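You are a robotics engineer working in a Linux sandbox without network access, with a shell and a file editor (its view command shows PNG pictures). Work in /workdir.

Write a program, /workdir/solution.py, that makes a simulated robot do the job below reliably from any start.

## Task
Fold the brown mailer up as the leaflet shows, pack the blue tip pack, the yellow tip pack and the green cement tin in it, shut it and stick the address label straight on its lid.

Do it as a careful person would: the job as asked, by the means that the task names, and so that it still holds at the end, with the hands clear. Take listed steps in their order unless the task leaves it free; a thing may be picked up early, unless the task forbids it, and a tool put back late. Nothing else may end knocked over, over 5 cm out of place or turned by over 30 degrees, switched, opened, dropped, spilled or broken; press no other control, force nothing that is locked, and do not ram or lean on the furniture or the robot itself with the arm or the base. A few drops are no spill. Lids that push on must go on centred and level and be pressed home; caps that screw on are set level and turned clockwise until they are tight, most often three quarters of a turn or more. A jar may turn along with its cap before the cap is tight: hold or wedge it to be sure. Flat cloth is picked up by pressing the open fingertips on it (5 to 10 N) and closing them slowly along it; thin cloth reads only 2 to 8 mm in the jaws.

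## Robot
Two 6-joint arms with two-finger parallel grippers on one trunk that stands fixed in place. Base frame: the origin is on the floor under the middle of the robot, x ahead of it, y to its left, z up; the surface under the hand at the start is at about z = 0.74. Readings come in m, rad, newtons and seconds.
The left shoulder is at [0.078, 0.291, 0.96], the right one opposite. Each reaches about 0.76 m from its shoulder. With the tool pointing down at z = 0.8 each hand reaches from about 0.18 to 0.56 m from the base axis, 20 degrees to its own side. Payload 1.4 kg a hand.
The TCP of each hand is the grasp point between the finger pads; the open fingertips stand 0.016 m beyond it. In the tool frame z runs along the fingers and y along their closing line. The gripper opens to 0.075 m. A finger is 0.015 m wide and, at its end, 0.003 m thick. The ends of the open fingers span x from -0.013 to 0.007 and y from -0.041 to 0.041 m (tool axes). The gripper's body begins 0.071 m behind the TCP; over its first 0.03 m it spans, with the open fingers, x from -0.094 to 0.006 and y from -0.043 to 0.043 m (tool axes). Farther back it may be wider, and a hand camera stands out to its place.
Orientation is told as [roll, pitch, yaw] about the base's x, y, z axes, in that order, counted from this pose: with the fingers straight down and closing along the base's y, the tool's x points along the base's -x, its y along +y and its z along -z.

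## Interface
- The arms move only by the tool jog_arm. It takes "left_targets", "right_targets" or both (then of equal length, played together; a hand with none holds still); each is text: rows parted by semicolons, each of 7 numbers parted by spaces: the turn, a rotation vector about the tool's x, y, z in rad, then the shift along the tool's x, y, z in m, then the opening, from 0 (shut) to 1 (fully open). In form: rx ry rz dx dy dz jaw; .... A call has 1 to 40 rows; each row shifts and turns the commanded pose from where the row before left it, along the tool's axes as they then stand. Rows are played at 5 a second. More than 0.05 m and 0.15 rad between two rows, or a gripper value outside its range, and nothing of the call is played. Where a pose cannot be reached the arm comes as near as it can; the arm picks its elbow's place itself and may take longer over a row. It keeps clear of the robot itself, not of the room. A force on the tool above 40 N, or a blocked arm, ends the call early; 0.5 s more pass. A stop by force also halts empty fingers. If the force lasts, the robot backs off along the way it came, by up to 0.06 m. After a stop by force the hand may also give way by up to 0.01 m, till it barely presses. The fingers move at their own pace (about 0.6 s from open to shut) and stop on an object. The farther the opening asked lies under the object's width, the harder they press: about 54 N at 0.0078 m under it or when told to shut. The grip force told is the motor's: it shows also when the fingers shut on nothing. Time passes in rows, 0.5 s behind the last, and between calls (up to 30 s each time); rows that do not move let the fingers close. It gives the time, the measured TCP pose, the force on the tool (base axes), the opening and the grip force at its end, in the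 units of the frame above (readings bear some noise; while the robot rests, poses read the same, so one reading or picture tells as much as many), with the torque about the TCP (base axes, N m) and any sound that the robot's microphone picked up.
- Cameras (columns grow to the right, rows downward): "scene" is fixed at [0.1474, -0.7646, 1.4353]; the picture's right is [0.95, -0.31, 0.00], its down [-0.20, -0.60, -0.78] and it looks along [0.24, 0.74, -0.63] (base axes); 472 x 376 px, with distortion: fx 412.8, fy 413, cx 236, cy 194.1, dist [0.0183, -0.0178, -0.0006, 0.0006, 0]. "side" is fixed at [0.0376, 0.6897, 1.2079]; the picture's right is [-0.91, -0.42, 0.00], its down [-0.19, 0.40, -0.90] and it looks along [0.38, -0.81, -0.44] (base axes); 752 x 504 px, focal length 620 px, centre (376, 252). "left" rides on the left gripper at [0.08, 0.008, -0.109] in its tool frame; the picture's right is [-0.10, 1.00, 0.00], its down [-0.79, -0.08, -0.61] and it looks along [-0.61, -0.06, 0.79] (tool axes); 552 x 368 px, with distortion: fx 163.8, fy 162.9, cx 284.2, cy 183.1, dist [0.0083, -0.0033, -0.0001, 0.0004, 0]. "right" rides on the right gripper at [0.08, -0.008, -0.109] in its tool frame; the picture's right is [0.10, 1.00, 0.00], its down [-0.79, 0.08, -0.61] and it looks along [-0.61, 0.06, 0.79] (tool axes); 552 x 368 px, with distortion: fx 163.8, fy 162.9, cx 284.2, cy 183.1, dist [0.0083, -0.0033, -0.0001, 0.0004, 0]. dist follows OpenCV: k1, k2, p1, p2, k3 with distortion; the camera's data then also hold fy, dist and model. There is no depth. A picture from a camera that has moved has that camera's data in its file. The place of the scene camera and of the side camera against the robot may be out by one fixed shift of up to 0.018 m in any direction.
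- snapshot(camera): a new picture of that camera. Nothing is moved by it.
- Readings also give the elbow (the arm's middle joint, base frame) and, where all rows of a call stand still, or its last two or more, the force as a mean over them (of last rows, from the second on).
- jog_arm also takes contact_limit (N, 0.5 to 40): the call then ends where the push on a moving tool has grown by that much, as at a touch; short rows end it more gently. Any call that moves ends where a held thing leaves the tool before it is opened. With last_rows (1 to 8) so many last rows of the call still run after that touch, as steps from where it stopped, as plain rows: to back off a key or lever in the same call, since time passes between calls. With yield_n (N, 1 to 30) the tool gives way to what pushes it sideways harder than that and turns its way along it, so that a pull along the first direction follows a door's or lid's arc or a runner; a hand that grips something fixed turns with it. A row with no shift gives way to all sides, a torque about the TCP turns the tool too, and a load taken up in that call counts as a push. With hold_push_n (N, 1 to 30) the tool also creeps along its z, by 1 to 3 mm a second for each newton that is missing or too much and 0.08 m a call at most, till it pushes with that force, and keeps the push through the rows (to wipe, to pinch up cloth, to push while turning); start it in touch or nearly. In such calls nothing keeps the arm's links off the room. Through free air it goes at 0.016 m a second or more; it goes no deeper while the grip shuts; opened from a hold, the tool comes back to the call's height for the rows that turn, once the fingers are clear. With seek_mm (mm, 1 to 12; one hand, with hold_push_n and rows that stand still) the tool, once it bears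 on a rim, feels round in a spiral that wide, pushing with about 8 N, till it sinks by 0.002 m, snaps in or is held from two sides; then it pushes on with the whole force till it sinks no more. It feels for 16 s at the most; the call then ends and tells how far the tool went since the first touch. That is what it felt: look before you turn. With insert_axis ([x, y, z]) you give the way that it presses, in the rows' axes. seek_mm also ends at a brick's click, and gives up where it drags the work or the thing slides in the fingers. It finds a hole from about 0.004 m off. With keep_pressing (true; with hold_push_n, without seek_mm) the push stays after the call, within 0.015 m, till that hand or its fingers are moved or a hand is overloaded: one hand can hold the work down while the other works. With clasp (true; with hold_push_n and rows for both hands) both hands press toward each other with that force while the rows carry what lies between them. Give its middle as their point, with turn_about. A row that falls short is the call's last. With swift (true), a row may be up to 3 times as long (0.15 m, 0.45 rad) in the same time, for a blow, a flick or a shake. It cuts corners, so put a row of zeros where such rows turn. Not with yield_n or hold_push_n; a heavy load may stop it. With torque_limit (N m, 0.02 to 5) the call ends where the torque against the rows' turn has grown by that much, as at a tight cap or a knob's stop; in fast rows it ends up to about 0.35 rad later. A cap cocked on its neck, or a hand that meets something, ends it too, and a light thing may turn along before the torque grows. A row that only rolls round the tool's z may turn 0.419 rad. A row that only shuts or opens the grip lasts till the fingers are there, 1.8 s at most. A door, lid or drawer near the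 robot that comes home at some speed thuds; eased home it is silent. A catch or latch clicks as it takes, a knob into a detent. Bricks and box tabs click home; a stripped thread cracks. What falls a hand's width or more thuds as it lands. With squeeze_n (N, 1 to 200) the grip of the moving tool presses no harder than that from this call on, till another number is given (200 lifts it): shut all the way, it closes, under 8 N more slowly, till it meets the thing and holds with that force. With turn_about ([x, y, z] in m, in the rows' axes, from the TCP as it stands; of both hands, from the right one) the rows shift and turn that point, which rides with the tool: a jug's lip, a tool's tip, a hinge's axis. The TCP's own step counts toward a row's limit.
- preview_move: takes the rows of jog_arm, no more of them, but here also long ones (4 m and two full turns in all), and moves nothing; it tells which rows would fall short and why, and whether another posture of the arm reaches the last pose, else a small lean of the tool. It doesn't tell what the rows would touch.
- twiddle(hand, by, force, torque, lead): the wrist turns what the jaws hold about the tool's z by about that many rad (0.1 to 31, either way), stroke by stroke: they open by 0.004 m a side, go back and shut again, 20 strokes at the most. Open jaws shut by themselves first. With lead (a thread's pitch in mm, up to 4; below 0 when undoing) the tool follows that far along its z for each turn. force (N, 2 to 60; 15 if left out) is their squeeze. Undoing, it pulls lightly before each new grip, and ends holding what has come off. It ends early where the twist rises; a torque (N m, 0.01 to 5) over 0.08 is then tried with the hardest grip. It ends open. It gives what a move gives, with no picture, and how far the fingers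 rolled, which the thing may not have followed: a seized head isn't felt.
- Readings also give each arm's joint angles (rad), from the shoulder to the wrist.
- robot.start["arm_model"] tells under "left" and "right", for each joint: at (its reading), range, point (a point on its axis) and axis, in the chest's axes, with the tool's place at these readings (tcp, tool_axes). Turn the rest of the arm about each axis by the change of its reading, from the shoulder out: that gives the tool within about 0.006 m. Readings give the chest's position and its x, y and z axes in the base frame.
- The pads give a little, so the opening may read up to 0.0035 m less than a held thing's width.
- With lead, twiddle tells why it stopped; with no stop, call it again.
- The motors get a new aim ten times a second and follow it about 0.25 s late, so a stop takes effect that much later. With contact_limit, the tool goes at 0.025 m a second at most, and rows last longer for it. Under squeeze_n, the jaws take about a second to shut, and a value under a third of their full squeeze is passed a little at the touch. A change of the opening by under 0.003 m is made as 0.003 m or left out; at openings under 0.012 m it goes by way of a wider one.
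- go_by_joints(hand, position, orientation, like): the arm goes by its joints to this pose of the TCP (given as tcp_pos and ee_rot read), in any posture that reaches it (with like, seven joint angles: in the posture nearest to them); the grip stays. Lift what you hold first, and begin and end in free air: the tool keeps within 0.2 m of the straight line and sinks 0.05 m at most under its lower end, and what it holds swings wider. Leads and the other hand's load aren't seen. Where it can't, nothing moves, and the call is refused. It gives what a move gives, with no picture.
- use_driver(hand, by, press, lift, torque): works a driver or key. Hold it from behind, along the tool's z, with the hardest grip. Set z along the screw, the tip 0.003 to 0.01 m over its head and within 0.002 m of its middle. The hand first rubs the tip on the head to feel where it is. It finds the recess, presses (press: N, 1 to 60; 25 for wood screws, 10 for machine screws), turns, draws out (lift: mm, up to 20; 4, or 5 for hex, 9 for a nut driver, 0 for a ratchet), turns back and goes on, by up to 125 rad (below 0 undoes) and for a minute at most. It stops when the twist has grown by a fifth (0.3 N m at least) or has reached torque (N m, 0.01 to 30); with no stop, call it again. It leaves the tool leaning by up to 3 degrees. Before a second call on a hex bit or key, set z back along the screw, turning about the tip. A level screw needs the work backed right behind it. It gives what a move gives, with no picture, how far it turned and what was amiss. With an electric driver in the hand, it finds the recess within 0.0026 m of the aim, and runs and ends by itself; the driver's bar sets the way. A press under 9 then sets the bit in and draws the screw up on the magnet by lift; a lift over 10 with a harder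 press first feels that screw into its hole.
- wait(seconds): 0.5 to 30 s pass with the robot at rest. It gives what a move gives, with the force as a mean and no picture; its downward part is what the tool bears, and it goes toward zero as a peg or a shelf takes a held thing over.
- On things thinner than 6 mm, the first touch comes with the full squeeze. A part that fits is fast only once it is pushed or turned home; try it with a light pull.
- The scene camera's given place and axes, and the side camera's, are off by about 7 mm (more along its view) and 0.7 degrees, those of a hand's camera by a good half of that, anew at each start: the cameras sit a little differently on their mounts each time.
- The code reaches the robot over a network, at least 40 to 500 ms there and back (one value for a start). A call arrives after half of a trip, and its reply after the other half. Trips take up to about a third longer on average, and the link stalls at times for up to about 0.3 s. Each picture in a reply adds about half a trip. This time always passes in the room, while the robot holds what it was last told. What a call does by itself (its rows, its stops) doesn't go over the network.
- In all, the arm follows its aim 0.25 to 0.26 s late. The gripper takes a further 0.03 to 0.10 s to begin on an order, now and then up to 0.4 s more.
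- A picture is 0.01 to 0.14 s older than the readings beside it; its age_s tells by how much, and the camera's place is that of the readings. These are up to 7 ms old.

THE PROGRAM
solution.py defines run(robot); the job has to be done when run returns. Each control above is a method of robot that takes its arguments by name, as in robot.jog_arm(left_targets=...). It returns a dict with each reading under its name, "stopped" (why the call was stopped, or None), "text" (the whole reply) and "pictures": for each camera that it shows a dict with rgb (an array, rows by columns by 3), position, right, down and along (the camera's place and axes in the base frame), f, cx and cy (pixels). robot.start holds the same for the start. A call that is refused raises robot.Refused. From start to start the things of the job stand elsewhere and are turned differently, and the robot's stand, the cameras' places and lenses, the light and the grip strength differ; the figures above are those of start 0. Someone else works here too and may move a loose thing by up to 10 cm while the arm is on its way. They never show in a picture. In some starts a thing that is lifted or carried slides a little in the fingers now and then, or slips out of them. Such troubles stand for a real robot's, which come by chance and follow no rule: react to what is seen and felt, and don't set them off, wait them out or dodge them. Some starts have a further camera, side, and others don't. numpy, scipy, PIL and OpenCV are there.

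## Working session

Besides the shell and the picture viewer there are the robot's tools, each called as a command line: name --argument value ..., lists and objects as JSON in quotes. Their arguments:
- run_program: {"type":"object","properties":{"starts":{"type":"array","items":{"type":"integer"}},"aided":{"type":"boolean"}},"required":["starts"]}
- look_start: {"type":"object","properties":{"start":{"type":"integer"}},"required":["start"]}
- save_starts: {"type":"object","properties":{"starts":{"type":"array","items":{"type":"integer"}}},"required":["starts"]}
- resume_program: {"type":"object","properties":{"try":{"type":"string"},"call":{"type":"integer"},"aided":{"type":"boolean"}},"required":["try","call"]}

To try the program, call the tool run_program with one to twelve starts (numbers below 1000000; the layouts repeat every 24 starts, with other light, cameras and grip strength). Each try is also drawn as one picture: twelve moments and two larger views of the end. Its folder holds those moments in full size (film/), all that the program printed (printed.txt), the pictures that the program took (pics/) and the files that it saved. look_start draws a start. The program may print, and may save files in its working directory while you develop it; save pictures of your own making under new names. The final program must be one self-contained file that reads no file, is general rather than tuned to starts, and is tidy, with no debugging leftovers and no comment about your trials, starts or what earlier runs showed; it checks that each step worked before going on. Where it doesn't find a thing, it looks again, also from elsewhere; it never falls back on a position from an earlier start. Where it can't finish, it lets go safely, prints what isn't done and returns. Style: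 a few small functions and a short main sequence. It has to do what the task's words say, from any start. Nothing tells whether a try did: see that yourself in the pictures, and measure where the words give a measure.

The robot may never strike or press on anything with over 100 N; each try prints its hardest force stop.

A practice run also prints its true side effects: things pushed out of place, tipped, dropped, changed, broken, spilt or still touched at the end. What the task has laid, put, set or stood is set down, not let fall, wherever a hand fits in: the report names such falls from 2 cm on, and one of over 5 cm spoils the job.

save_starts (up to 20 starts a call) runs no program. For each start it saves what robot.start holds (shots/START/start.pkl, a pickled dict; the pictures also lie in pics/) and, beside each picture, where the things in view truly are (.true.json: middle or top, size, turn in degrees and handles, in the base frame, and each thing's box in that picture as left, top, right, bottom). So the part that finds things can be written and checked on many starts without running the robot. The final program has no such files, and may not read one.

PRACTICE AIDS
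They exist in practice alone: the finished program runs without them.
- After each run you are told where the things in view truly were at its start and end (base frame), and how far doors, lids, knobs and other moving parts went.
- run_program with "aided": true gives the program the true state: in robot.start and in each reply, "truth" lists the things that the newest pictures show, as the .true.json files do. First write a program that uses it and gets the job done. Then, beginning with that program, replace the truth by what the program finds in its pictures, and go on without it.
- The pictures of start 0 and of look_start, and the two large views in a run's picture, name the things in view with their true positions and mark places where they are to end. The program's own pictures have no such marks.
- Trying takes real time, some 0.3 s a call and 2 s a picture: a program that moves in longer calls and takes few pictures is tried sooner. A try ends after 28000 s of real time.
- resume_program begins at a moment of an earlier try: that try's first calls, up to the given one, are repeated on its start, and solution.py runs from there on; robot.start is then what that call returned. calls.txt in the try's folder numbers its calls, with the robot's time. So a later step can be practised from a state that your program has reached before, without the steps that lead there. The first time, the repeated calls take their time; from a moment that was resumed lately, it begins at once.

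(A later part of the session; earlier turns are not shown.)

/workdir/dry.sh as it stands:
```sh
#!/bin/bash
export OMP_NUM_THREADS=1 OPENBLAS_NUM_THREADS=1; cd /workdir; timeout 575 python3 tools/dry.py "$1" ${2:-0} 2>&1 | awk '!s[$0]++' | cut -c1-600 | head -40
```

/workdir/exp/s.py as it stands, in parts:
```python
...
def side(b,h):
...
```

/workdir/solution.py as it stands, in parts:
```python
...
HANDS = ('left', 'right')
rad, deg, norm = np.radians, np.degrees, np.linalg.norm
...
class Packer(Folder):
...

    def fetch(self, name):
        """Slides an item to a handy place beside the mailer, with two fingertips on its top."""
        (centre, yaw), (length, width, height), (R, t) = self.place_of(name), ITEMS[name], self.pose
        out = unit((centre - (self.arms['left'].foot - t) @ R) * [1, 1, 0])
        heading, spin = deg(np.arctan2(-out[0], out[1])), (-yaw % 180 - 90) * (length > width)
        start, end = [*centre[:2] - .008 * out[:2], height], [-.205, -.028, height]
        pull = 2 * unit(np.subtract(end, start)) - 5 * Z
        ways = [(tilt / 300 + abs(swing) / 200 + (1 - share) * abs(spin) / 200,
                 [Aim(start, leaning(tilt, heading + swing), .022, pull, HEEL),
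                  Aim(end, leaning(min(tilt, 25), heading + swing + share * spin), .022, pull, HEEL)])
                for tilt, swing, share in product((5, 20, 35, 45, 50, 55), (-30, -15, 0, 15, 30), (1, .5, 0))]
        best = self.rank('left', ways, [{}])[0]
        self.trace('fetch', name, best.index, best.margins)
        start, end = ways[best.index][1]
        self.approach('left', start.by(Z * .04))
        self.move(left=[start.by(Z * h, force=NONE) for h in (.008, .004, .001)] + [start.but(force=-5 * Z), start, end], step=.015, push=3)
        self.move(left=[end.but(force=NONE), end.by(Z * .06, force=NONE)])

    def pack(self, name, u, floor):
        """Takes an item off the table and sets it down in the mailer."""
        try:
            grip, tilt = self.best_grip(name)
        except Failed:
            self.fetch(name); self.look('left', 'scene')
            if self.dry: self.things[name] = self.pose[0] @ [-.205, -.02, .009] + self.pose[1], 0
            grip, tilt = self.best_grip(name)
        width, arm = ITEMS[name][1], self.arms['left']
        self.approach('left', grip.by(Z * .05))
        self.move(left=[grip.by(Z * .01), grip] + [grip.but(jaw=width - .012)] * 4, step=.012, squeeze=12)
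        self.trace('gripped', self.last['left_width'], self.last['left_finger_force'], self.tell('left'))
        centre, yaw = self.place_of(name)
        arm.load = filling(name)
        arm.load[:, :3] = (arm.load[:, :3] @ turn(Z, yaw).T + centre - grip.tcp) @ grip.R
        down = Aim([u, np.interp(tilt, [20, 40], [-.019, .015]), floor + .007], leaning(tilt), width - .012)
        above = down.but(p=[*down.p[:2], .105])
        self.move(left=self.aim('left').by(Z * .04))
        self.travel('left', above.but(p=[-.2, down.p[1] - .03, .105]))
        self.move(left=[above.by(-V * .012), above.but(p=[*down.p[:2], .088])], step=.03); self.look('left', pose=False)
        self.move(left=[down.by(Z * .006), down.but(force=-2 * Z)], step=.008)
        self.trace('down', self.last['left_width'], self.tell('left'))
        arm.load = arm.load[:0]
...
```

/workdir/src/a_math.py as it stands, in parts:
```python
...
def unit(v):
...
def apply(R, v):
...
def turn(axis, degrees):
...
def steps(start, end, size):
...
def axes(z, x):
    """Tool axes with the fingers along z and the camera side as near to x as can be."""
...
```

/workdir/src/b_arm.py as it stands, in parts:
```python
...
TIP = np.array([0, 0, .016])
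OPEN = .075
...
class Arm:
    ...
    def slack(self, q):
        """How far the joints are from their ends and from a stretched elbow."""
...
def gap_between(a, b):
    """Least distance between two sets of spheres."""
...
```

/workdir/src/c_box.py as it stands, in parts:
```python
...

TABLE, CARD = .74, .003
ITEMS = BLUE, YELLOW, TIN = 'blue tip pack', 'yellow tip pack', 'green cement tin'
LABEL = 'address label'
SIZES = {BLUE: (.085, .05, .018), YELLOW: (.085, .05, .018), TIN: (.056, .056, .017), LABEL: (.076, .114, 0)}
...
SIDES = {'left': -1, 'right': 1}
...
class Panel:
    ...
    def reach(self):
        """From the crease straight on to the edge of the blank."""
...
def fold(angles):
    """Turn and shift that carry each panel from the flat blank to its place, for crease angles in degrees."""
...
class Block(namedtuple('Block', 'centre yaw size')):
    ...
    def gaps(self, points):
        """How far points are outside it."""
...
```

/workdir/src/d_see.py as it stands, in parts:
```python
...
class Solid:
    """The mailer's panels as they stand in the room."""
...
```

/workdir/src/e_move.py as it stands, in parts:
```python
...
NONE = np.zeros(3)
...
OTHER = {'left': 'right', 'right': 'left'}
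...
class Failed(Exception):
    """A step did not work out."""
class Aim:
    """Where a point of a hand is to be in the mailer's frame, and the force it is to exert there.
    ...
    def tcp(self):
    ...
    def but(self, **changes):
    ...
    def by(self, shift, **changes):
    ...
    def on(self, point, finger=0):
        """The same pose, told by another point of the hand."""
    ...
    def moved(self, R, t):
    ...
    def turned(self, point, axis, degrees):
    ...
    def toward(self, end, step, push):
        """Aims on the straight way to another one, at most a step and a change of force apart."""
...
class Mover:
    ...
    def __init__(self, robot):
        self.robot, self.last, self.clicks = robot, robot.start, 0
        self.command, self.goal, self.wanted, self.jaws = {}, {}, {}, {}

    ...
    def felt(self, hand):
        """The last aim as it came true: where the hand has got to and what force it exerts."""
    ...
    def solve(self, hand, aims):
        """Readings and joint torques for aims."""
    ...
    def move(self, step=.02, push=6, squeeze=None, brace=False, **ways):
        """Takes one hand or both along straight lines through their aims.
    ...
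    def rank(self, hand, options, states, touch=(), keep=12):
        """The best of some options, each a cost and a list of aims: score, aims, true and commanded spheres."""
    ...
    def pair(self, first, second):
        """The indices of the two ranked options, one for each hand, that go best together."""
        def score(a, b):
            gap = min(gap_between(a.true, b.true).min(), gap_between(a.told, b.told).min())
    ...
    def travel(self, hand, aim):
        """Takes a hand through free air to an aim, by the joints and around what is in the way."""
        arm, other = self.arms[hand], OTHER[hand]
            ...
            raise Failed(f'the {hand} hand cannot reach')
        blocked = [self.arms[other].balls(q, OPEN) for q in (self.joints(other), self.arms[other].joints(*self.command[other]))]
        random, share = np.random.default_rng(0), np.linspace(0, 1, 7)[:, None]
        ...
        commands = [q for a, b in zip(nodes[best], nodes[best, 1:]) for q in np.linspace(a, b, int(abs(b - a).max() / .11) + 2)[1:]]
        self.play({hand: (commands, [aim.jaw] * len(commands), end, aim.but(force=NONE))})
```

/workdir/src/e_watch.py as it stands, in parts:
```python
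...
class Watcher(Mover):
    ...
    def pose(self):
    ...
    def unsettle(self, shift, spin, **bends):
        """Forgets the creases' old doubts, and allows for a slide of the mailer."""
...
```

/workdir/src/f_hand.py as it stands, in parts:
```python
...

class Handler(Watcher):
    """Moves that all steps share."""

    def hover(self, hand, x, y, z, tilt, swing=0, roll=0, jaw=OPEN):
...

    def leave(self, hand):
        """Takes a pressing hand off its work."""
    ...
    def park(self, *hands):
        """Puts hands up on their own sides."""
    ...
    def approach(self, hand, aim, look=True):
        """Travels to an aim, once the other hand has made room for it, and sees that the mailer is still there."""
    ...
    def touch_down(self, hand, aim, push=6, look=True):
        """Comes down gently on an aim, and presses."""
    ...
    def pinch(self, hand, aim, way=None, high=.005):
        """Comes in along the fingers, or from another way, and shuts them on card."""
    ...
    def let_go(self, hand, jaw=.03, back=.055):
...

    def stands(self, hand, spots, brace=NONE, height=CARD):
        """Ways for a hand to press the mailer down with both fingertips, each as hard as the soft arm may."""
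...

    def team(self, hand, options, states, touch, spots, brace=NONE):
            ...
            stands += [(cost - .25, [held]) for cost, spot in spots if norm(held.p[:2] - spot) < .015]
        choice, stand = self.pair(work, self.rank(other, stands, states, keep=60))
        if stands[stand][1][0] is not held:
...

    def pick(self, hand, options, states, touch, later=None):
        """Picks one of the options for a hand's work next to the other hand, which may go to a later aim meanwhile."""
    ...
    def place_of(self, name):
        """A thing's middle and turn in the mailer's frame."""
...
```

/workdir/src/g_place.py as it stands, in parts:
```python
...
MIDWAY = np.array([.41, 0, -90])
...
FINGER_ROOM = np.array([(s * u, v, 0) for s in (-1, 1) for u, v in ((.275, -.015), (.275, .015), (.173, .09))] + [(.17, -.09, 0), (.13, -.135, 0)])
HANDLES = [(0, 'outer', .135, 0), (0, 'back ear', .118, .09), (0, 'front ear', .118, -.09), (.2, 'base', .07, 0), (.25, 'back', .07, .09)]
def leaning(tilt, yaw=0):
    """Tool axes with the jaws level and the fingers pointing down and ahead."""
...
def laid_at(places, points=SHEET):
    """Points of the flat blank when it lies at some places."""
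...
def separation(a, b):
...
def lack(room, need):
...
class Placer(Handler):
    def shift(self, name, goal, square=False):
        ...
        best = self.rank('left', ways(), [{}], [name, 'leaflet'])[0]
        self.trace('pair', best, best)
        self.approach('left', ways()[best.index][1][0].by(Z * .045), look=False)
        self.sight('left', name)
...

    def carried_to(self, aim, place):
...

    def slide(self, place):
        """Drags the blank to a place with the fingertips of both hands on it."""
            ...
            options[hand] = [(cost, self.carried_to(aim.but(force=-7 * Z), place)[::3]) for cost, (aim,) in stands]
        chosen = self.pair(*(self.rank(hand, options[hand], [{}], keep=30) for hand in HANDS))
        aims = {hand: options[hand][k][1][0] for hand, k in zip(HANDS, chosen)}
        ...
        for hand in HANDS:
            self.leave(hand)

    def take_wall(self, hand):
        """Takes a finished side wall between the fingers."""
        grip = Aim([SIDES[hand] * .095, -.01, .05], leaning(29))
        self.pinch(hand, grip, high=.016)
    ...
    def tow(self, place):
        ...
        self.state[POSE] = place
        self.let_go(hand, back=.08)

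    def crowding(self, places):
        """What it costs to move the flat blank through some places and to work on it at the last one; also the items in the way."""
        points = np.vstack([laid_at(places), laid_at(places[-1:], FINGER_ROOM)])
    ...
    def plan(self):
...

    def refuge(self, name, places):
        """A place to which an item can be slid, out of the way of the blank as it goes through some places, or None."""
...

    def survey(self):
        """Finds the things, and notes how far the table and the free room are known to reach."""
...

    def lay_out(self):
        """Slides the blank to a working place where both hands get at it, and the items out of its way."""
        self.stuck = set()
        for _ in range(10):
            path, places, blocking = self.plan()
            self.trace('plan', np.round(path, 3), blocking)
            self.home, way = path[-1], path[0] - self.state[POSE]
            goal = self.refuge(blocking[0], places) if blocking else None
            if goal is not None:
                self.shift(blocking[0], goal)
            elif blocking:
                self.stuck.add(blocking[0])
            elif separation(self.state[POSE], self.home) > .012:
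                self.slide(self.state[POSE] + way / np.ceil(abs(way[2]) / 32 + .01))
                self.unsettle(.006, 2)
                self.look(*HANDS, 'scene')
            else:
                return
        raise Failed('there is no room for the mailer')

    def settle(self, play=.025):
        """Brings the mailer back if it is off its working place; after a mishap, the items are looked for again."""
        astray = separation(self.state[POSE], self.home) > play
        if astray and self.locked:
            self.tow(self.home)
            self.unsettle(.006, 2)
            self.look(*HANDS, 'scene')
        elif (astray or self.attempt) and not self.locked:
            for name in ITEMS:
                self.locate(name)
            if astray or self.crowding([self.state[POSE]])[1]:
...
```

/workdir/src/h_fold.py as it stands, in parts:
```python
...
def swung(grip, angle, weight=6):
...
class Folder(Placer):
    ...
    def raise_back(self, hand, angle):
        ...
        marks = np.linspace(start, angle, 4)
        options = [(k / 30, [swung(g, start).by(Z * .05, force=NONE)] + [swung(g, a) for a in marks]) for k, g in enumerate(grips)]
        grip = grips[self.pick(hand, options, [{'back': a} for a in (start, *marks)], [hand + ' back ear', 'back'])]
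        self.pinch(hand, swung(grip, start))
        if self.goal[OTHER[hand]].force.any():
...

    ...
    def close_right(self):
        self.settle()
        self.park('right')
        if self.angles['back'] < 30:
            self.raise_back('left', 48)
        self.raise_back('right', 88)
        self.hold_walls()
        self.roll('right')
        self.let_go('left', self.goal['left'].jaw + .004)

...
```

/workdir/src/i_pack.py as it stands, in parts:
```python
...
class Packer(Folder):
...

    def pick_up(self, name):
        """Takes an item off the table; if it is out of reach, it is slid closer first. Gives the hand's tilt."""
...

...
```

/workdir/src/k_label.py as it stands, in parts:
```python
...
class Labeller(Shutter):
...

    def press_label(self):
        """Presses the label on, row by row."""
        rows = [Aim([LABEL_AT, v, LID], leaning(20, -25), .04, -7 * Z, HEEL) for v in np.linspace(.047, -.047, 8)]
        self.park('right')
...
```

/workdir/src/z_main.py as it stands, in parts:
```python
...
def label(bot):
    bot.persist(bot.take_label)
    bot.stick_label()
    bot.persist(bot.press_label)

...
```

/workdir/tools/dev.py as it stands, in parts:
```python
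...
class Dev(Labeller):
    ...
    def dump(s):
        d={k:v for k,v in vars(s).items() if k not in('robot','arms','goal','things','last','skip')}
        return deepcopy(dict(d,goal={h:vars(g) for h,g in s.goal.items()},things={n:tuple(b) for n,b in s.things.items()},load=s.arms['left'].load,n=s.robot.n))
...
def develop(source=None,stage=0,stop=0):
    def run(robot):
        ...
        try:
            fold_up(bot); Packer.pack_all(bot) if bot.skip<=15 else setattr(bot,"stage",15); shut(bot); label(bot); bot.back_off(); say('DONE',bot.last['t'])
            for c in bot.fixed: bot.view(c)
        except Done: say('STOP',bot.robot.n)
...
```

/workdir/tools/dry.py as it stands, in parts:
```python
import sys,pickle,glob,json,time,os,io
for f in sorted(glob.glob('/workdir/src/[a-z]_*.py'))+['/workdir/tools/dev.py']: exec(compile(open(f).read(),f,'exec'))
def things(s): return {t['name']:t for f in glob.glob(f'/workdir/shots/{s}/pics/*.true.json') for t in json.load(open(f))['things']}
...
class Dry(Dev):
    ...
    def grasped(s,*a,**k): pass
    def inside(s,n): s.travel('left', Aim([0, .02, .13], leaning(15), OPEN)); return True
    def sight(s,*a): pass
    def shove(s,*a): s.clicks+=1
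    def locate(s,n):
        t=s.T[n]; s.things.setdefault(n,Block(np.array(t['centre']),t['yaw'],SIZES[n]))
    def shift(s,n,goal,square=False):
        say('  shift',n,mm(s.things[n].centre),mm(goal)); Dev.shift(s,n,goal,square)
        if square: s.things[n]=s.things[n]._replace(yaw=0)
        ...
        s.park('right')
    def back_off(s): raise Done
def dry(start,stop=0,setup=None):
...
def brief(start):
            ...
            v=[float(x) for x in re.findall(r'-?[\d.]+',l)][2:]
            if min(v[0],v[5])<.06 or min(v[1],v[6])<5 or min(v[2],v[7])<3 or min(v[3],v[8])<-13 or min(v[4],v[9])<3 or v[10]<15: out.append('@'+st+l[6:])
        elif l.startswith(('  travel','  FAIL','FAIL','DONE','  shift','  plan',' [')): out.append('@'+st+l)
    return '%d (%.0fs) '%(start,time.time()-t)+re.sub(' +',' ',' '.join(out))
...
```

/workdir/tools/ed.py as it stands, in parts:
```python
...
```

```bash
cd /workdir && cat > /tmp/e.py <<'E'
from ed import *
between('src/e_move.py','        def score(a, b):',"        self.trace('pair'",'''        def score(a, b, gap=1.):
            return min(a.grade, b.grade, 1.1 * (gap - .015) / .025) + .1 * (a.grade + b.grade) - a.cost - b.cost
        best = -np.inf, None, None
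        for a, b in sorted(product(first, second), key=lambda both: -score(*both))[:8000]:
            if score(a, b) <= best[0]:
                break
            gap = gap_between(a.told, b.told).min()
            if score(a, b, gap) > best[0]:
                best = max(best, (score(a, b, min(gap, gap_between(a.true, b.true).min())), a, b), key=lambda found: found[0])
        a, b = best[1:]
''')
between('src/e_move.py','        """Takes a hand through free air',"        blocked = [",'''        """Takes a hand through free air to an aim, by the joints and around what is in the way. It leans if it cannot reach."""
        arm, other, (R, t) = self.arms[hand], OTHER[hand], self.pose
        across = np.cross(aim.p + (t - arm.foot) @ R, Z)
        aims = [aim.turned(aim.p, across, lean).but(force=NONE) for lean in range(0, 25, 3)]
        ends = self.solve(hand, aims)[0]
        choice = np.minimum(arm.slack(ends), -.02).argmax()
        start, end, aim = self.wanted[hand], ends[choice], aims[choice]
        if arm.slack(end) < -.15:
            raise Failed(f'the {hand} hand cannot reach')
''')
sub('src/e_move.py',"len(commands), end, aim.but(force=NONE))})","len(commands), end, aim)})")
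sub('src/e_move.py',"self.wanted, self.jaws = {}","self.wanted, self.loads = {}")
sub('src/f_hand.py',"self.rank(other, stands, states, keep=60))","self.rank(other, stands, states, keep=400))")
between('src/h_fold.py',"        options = [(k / 30, [swung","        self.pinch(hand, swung",'''        options = [(k / 50, [swung(g, a) for a in marks]) for k, g in enumerate(grips)]
        grip = grips[self.pick(hand, options, [{'back': a} for a in marks], [hand + ' back ear', 'back'])]
''')
sub('src/h_fold.py',"self.raise_back('left', 48)","self.raise_back('left', np.interp(self.state[POSE][1], [-.1, 0], [36, 46]))")
between('src/f_hand.py','    def back_off(','    def stands(','''    def carries(self, hand):
        """Whether a hand still has the thing that it took."""
        if hand in self.loads and not self.loads[hand].low < self.width(hand) < self.loads[hand].high:
            self.unload(hand)
        return hand in self.loads

    def unload(self, hand):
        del self.loads[hand]
        self.arms[hand].load = np.zeros((0, 4))

    def back_off(self):
        """Frees the hands from whatever they touch but do not carry, and parks them."""
        for hand in sorted(HANDS, key=self.holding):
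            with suppress(Failed):
                if self.carries(hand):
                    self.move(**{hand: self.felt(hand).by(Z * .04, force=NONE)})
                elif self.felt(hand).tcp[2] < .21:
                    self.let_go(hand, np.clip(self.width(hand) + .01, .025, OPEN))
        for hand in sorted(HANDS, key=lambda hand: -self.felt(hand).tcp[2]):
            with suppress(Failed):
                self.park(hand)

    def put_back(self):
        """Sets what the hands still carry down where they took it."""
        for hand in filter(self.carries, HANDS):
            grip = self.loads[hand].grip.moved(self.pose[0].T, -self.pose[0].T @ self.pose[1])
            with suppress(Failed):
                self.approach(hand, grip.by(Z * .05), look=False)
                self.move(**{hand: grip}, step=.008)
                self.unload(hand)
        self.back_off()

''')
sub('src/f_hand.py',"\n\nclass Handler","Load = namedtuple('Load', 'grip low high')\n\n\nclass Handler")
sub('src/z_main.py',"    bot.back_off()\n","    bot.put_back()\n")
between('src/g_place.py','    def refuge(','    def survey(','''    def refuge(self, name, needed, near):
        """A place near another one to which an item can be slid, clear of some points; None if there is none."""
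        def cost(goal):
            way = [item.moved(*p[:2], item.yaw) for p in np.linspace(item.centre, goal, 6)[1:]]
            corners = way[-1].corners()
            return (norm(goal - near) + lack(way[-1].gaps(needed).min(), .015) + .3 * lack(way[-1].gaps(others).min(), .025)
                    + lack(min(block.gaps(np.vstack([lying, others])).min() for block in way) + .01, .012)
                    + 50 * (max(self.edge - corners[:, 0].min(), 0) + max(corners[:, 1].max() - self.brink, 0) + max(goal[0] - self.depth, 0)))
        item, solid = self.things[name], Solid(self.pose, self.angles)
        lying = (apply(solid.turns[RIM_PANEL], RIM_POINT) + solid.shifts[RIM_PANEL])[::3]
        others = np.vstack([thing.corners() for other, thing in self.things.items() if other != name])
        goal = min((near + [dx, dy, 0] for dx, dy in product(np.arange(-.15, .151, .015), repeat=2)), key=cost)
        return goal if cost(goal) < .7 else None

''')
between('src/g_place.py','    def lay_out(',None,'''    def lay_out(self):
        """Slides the blank to a working place where both hands get at it, and the items out of its way."""
        self.stuck = set()
        for _ in range(10):
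            path, places, blocking = self.plan()
            self.trace('plan', np.round(path, 3), blocking)
            self.home, needed = path[-1], np.vstack([laid_at(places[::-2]), laid_at(path[-1:], FINGER_ROOM)])
            goal = self.refuge(blocking[0], needed, self.things[blocking[0]].centre) if blocking else None
            if goal is not None:
                self.shift(blocking[0], goal)
            elif blocking:
                self.stuck.add(blocking[0])
            elif separation(self.state[POSE], self.home) > .012:
                self.slide(self.toward(path[0]))
            else:
                return
        raise Failed('there is no room for the mailer')

    def settle(self, play=.025):
        """Brings the mailer back if it is off its working place; after a mishap, the items are looked for again."""
        if self.locked:
            for _ in range(4):
                if separation(self.state[POSE], self.home) > play:
                    (self.slide if 'lid' in self.locked else self.tow)(self.toward(self.home))
        elif self.attempt or separation(self.state[POSE], self.home) > play:
            for name in ITEMS:
                self.locate(name)
            if separation(self.state[POSE], self.home) > play or self.crowding([self.state[POSE]])[1]:
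                self.lay_out()
''')
between('src/g_place.py','    def slide(','        chosen =','''    def toward(self, place):
        """The next place on the way to another one, at most a moderate turn away."""
        way = place - self.state[POSE]
        return self.state[POSE] + way / np.ceil(abs(way[2]) / 32 + .01)

    def slide(self, place):
        """Drags the mailer to a place with the fingertips of both hands on its lid if it is shut, else on its flat parts."""
        flat, options = [name for name, (R, _) in fold(self.angles).items() if R[2, 2] > .997], {}
        for hand, s in SIDES.items():
            if 'lid' in self.locked:
                stands = self.stands(hand, [(0, (s * .072, v)) for v in (-.025, 0, .025)], height=LID)
            else:
                stands = self.stands(hand, [(cost, (s * u, v)) for cost, name, u, v in HANDLES if name in flat or f'{hand} {name}' in flat])
            options[hand] = [(cost, self.carried_to(aim.but(force=-7 * Z), place)[::3]) for cost, (aim,) in stands]
''')
sub('src/g_place.py',"self.rank(hand, options[hand], [{}], keep=30)","self.rank(hand, options[hand], [{}], ['lid'], keep=60)")
sub('src/g_place.py',"            self.leave(hand)\n\n    def take_wall","            self.leave(hand)\n        self.unsettle(.006, 2)\n        self.look(*HANDS, 'scene')\n\n    def take_wall")
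sub('src/g_place.py',"        self.let_go(hand, back=.08)\n","        self.let_go(hand, back=.08)\n        self.unsettle(.006, 2)\n        self.look(hand, 'scene')\n")
sub('src/c_box.py',"TABLE, CARD = .74, .003","TABLE, CARD, LID = .74, .003, .076")
between('src/i_pack.py','    def pick_up(','    def inside(','''    def fetch(self, name):
        """Slides an item to where the hand can grip it, beside the mailer."""
        beside = laid_at([self.state[POSE]], np.array([(-.13, v, 0) for v in np.linspace(-.08, .08, 9)]))
        goal = self.refuge(name, beside, np.array([.43, self.state[POSE][1] + .2, TABLE]))
        if goal is None:
            raise Failed(f'there is no room to fetch the {name}')
        self.shift(name, goal, True)

    def pick_up(self, name):
        """Takes an item off the table; if it is out of reach, it is slid closer first."""
        self.locate(name)
        if self.best_grip(name) is None:
            self.fetch(name)
        choice = self.best_grip(name)
        if choice is None:
            raise Failed(f'there is no room to grip the {name}')
        self.approach('left', list(self.grips(name))[choice][0].by(Z * .05), look=False)
        yaw = self.things[name].yaw
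        self.sight('left', name)
        self.things[name] = self.things[name]._replace(yaw=yaw + (self.things[name].yaw - yaw + 90) % 180 - 90)
        (grip, self.tilt), width = list(self.grips(name))[choice], SIZES[name][1]
        self.move(left=[grip.by(Z * .04), grip.by(Z * .01), grip] + [grip.but(jaw=width - .012)] * 4, step=.012, squeeze=12)
        self.grasped('left', width - .005, width + .003)
        (centre, yaw), load = self.place_of(name), filling(name)
        load[:, :3] = (load[:, :3] @ turn(Z, yaw).T + centre - grip.tcp) @ grip.R
        self.arms['left'].load, self.loads['left'] = load, Load(self.goal['left'], width - .005, width + .003)
        del self.things[name]
        self.move(left=self.aim('left').by(Z * .04))

    def pack(self, name, u, floor):
        """Takes an item off the table and sets it down in the mailer."""
        if not self.carries('left'):
            if self.attempt and self.inside(name):
                return
            self.settle()
            self.pick_up(name)
        width = SIZES[name][1]
        down = Aim([u, np.interp(self.tilt, [20, 40], [-.019, .015]), floor + .007], leaning(self.tilt), width - .012)
        above = down.but(p=[*down.p[:2], .105])
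        self.approach('left', above.but(p=[-.2, down.p[1] - .03, .105]))
        self.grasped('left', width - .005, width + .003)
        self.move(left=[above.by(-V * .012), above.but(p=[*down.p[:2], .088])], step=.03)
        self.look('left')
        self.move(left=[down.by(Z * .006), down.but(force=-2 * Z)], step=.008)
        self.trace('down', 'left')
        self.unload('left')
        free = down.but(jaw=width + .007)
        self.move(left=[down, free, free, above.but(jaw=free.jaw)], step=.015)
        if not self.inside(name):
            raise Failed(f'the {name} is not in the mailer')

''')
between('src/i_pack.py',"        self.park('right')\n        order",None,'''        self.park('right')
        along, waiting = self.pose[0][:, 0], list(ITEMS)
        self.home = self.state[POSE] - along * self.state[POSE][1] / along[1]
        for u, floor in (.034, CARD), (-.034, CARD), (0, .021):
            waiting.sort(key=lambda name: (self.best_grip(name) is None, self.things[name].centre[0]))
            self.persist(partial(self.pack, waiting.pop(0), u, floor), tries=5)
''')
sub('src/i_pack.py',"            self.trace('pair', best, best)\n","")
between('src/k_label.py','BITE,','    def press_label','''BITE, LIP, LABEL_AT = .012, .03, .02
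LAYING = {1: MIDWAY, -1: np.array([.44, -.02, -42])}


def slanting(yaw, pitch, flip):
    """Tool axes with one finger above the other, pointing ahead and down; flip tells the camera's side."""
    return turn(Z, yaw) @ turn(U, -pitch) @ axes(V, U * flip)


def laid(flip, pitch, slope):
    """The pinch when the label's far edge is in its place on the lid and its body slopes up from there."""
    def rise(a):
        return Z * np.sin(rad(a)) - V * np.cos(rad(a))
    length = SIZES[LABEL][1]
    far = [LABEL_AT, length / 2 - .001 - slope / 8000, LID + .0005]
    return Aim(far + (length - LIP) * rise(slope) + (LIP - BITE) * rise(pitch), slanting(0, pitch, flip))


class Labeller(Shutter):
    def lifting(self, flip, pitch, lift):
        """The lower finger under the label's free end, which it has lifted by an angle."""
        centre, yaw = self.place_of(LABEL)
        R, way = slanting(yaw, pitch, flip), turn(Z, yaw) @ V
        edge = centre - way * (SIZES[LABEL][1] / 2 - LIP + LIP * np.cos(rad(lift))) + Z * LIP * np.sin(rad(lift))
        return Aim(edge, R, np.interp(pitch, [25, 60], [.028, .05]), point=TIP - BITE * Z, finger=-np.sign(R[:, 1] @ (Z + way)))

    def below(self, flip, pitch, back=0.):
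        aim = self.lifting(flip, pitch, 0)
        return aim.by(-Z * np.interp(pitch, [25, 80], [.008, .003]) - back * np.cos(rad(pitch)) ** .5 * unit(aim.R[:, 2] * [1, 1, 0]))

    def best_lift(self, flips):
        """The side for the camera and the pitch with which the hand gets at the label best."""
        ways = list(product(flips, range(25, 85, 5)))
        options = [(pitch / 100 + (flip < 0) * .15, [self.below(flip, pitch, .025), self.below(flip, pitch),
                                                     self.lifting(flip, pitch, pitch).but(jaw=0)]) for flip, pitch in ways]
        best = self.rank('right', options, [{}], [LABEL, 'feeder'])[0]
        self.trace('pair', best, best)
        self.trace('lift', *ways[best.index])
        return ways[best.index]

    def present_lid(self):
        """Turns the mailer so that the hand can lay the label on it the way it has to take it."""
        self.park(*HANDS)
        self.locate(LABEL)
        self.flip = self.best_lift(LAYING)[0]
        self.home = LAYING[self.flip]
        self.settle(.015)

    def take_label(self):
        """Lifts the label's free end with the lower finger, pinches it and peels the label off."""
        self.park(*HANDS)
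        self.locate(LABEL)
        way = flip, pitch = self.best_lift([self.flip])
        self.approach('right', self.below(*way, .025).by(Z * .04), look=False)
        self.sight('right', LABEL)
        self.move(right=[self.below(*way, .025), self.below(*way)], step=.01)
        self.move(right=[self.lifting(*way, a) for a in steps(0, .6 * pitch, 8)], step=.004)
        held = self.lifting(*way, .7 * pitch).but(jaw=0)
        self.move(right=[held] * 4, squeeze=20)
        self.grasped('right', .00015, .003)
        self.loads['right'] = Load(self.goal['right'], .00015, .003)
        self.move(right=held.by(unit(held.R[:, 2] * [1, 1, 0]) * .024 + Z * .09), step=.008)
        self.grasped('right', .00015, .003)

    def stick_label(self):
        """Lays the label on the lid, pins it there with the other hand and draws the fingers off it."""
        if not self.carries('right'):
            self.take_label()
        self.look('left', *self.fixed)
        pitches, pins = (22, 26, 30, 35, 40, 45), self.stands('left', [(0, (LABEL_AT, v)) for v in (.03, .042)], height=LID)
        ways = [partial(laid, self.flip, pitch) for pitch in pitches]
        options = [(pitch / 100, [at(0), at(0).by(-V * .04), at(40)]) for pitch, at in zip(pitches, ways)]
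        choice, pin = self.pair(self.rank('right', options, [{}], ['lid', 'front', 'tuck']), self.rank('left', pins, [{}], ['lid'], keep=100))
        at = ways[choice]
        self.approach('right', at(40).by(Z * .03))
        self.move(right=[at(a) for a in steps(40, -1, 5)], step=.005)
        self.unload('right')
        self.touch_down('left', pins[pin][1][0].but(force=-14 * Z), look=False)
        free = at(-1).on(TIP, -np.sign(at(0).R[2, 1])).but(jaw=.012)
        self.move(right=[free, free, free.by(-V * .045)], step=.004)
        self.move(right=free.by(-V * .045 + Z * .05))
        self.leave('left')

''')
sub('src/k_label.py',"leaning(20, -25), .04","leaning(25, -25 if self.flip > 0 else -45), .04")
sub('src/z_main.py',"    bot.persist(bot.take_label)\n    bot.stick_label()\n","    bot.persist(bot.present_lid)\n    bot.persist(bot.stick_label)\n")
sub('tools/dry.py',"    def sight(s,*a): pass\n","    def sight(s,*a): pass\n    def carries(s,h): return h in s.loads\n")
sub('tools/dry.py',"'  shift','  plan',' [')","'  shift','  lift')")
sub('tools/dry.py',"say('  shift',n,mm(s.things[n].centre),mm(goal))","say('  shift',short(n),mm(s.things[n].centre[:2]),mm(goal[:2]))")
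sub('tools/dry.py',"out.append('@'+st+l[6:])","out.append('@'+st+' '+' '.join('%s%g'%(k,x) for k,x,lim in zip('qtscoQTSCOg',v,(.06,5,3,-13,3)*2+(15,)) if x<lim))")
sub('tools/dev.py',"'things','last','skip')}","'things','last','skip','loads')}")
E
cp -r src /tmp/src_bak; PYTHONPATH=tools python3 /tmp/e.py && ./dry.sh 'range(24)'
```

```text
0 (40s) @3 shift ytp [379 224] [259 239] @3 o0 O0 @19 lift 1 70 @20 lift 1 70 @21DONE
1 (26s) @3 shift btp [465 61] [510 196] @15 shift ytp [243 206] [430 200] @15 FAILED 261 there is no room to grip the yellow tip pack
2 (32s) @15 shift gct [645 51] [430 200] @19 lift 1 30 @20 lift 1 30 @21DONE
3 (28s) @15 shift ytp [520 126] [550 170] @15 FAILED 263 there is no room to grip the yellow tip pack
4 (28s) @19 lift 1 65 @20 lift 1 65 @21DONE
5 (35s) @3 shift ytp [422 225] [272 240] @15 shift btp [289 188] [430 200] @15 FAILED 277 there is no room to grip the blue tip pack
6 (28s) @14 shift ytp [643 233] [430 200] @15 shift gct [710 117] [430 200] @19 lift 1 25 @20 lift 1 25 @21DONE
7 (26s) @15 shift btp [739 276] [430 190] @19 lift -1 60 @20 lift -1 60 @21DONE
8 (27s) @11 t1 @11 T1 @19 lift 1 25 @20 lift 1 25 @21DONE
9 (29s) @11 t-5 c-21 @11 T-5 @14 shift gct [545 124] [430 200] @15 shift ytp [672 168] [430 200] @19 lift 1 25 @20 lift 1 25 @21DONE
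10 (32s) @8 o-2 @19 lift 1 25 @20 lift 1 25 @21DONE
11 (30s) @19 lift 1 25 @20 lift 1 25 @21DONE
12 (30s) @11 c-14 @19 lift 1 25 @20 lift 1 25 @21DONE
13 (30s) @15 shift ytp [682 186] [430 190] @15 FAILED 264 there is no room to grip the yellow tip pack
14 (40s) @15 shift gct [760 339] [430 200] @19 lift 1 25 @20 lift 1 25 @21DONE
15 (25s) @19 lift -1 80 @20 lift -1 80 @21DONE
16 (35s) @3 shift ytp [534 247] [534 292] @11 g14 @19 lift 1 60 @20 lift 1 60 @21DONE
17 (28s) @15 shift ytp [746 346] [430 200] @19 lift 1 25 @20 lift 1 25 @21DONE
18 (24s) @9 o-1 @19 lift 1 40 @20 lift 1 40 @21DONE
19 (28s) @15 shift ytp [639 159] [430 200] @15 FAILED 266 there is no room to grip the yellow tip pack
20 (27s) @15 shift btp [292 292] [430 190] @15 FAILED 256 there is no room to grip the blue tip pack
21 (32s) @19 lift -1 80 @20 lift -1 80 @21DONE
22 (28s) @3 shift ytp [461 235] [491 250] @15 shift btp [281 234] [430 200] @15 FAILED 261 there is no room to grip the blue tip pack
23 (37s) @19 lift -1 65 @20 lift -1 65 @21DONE
```

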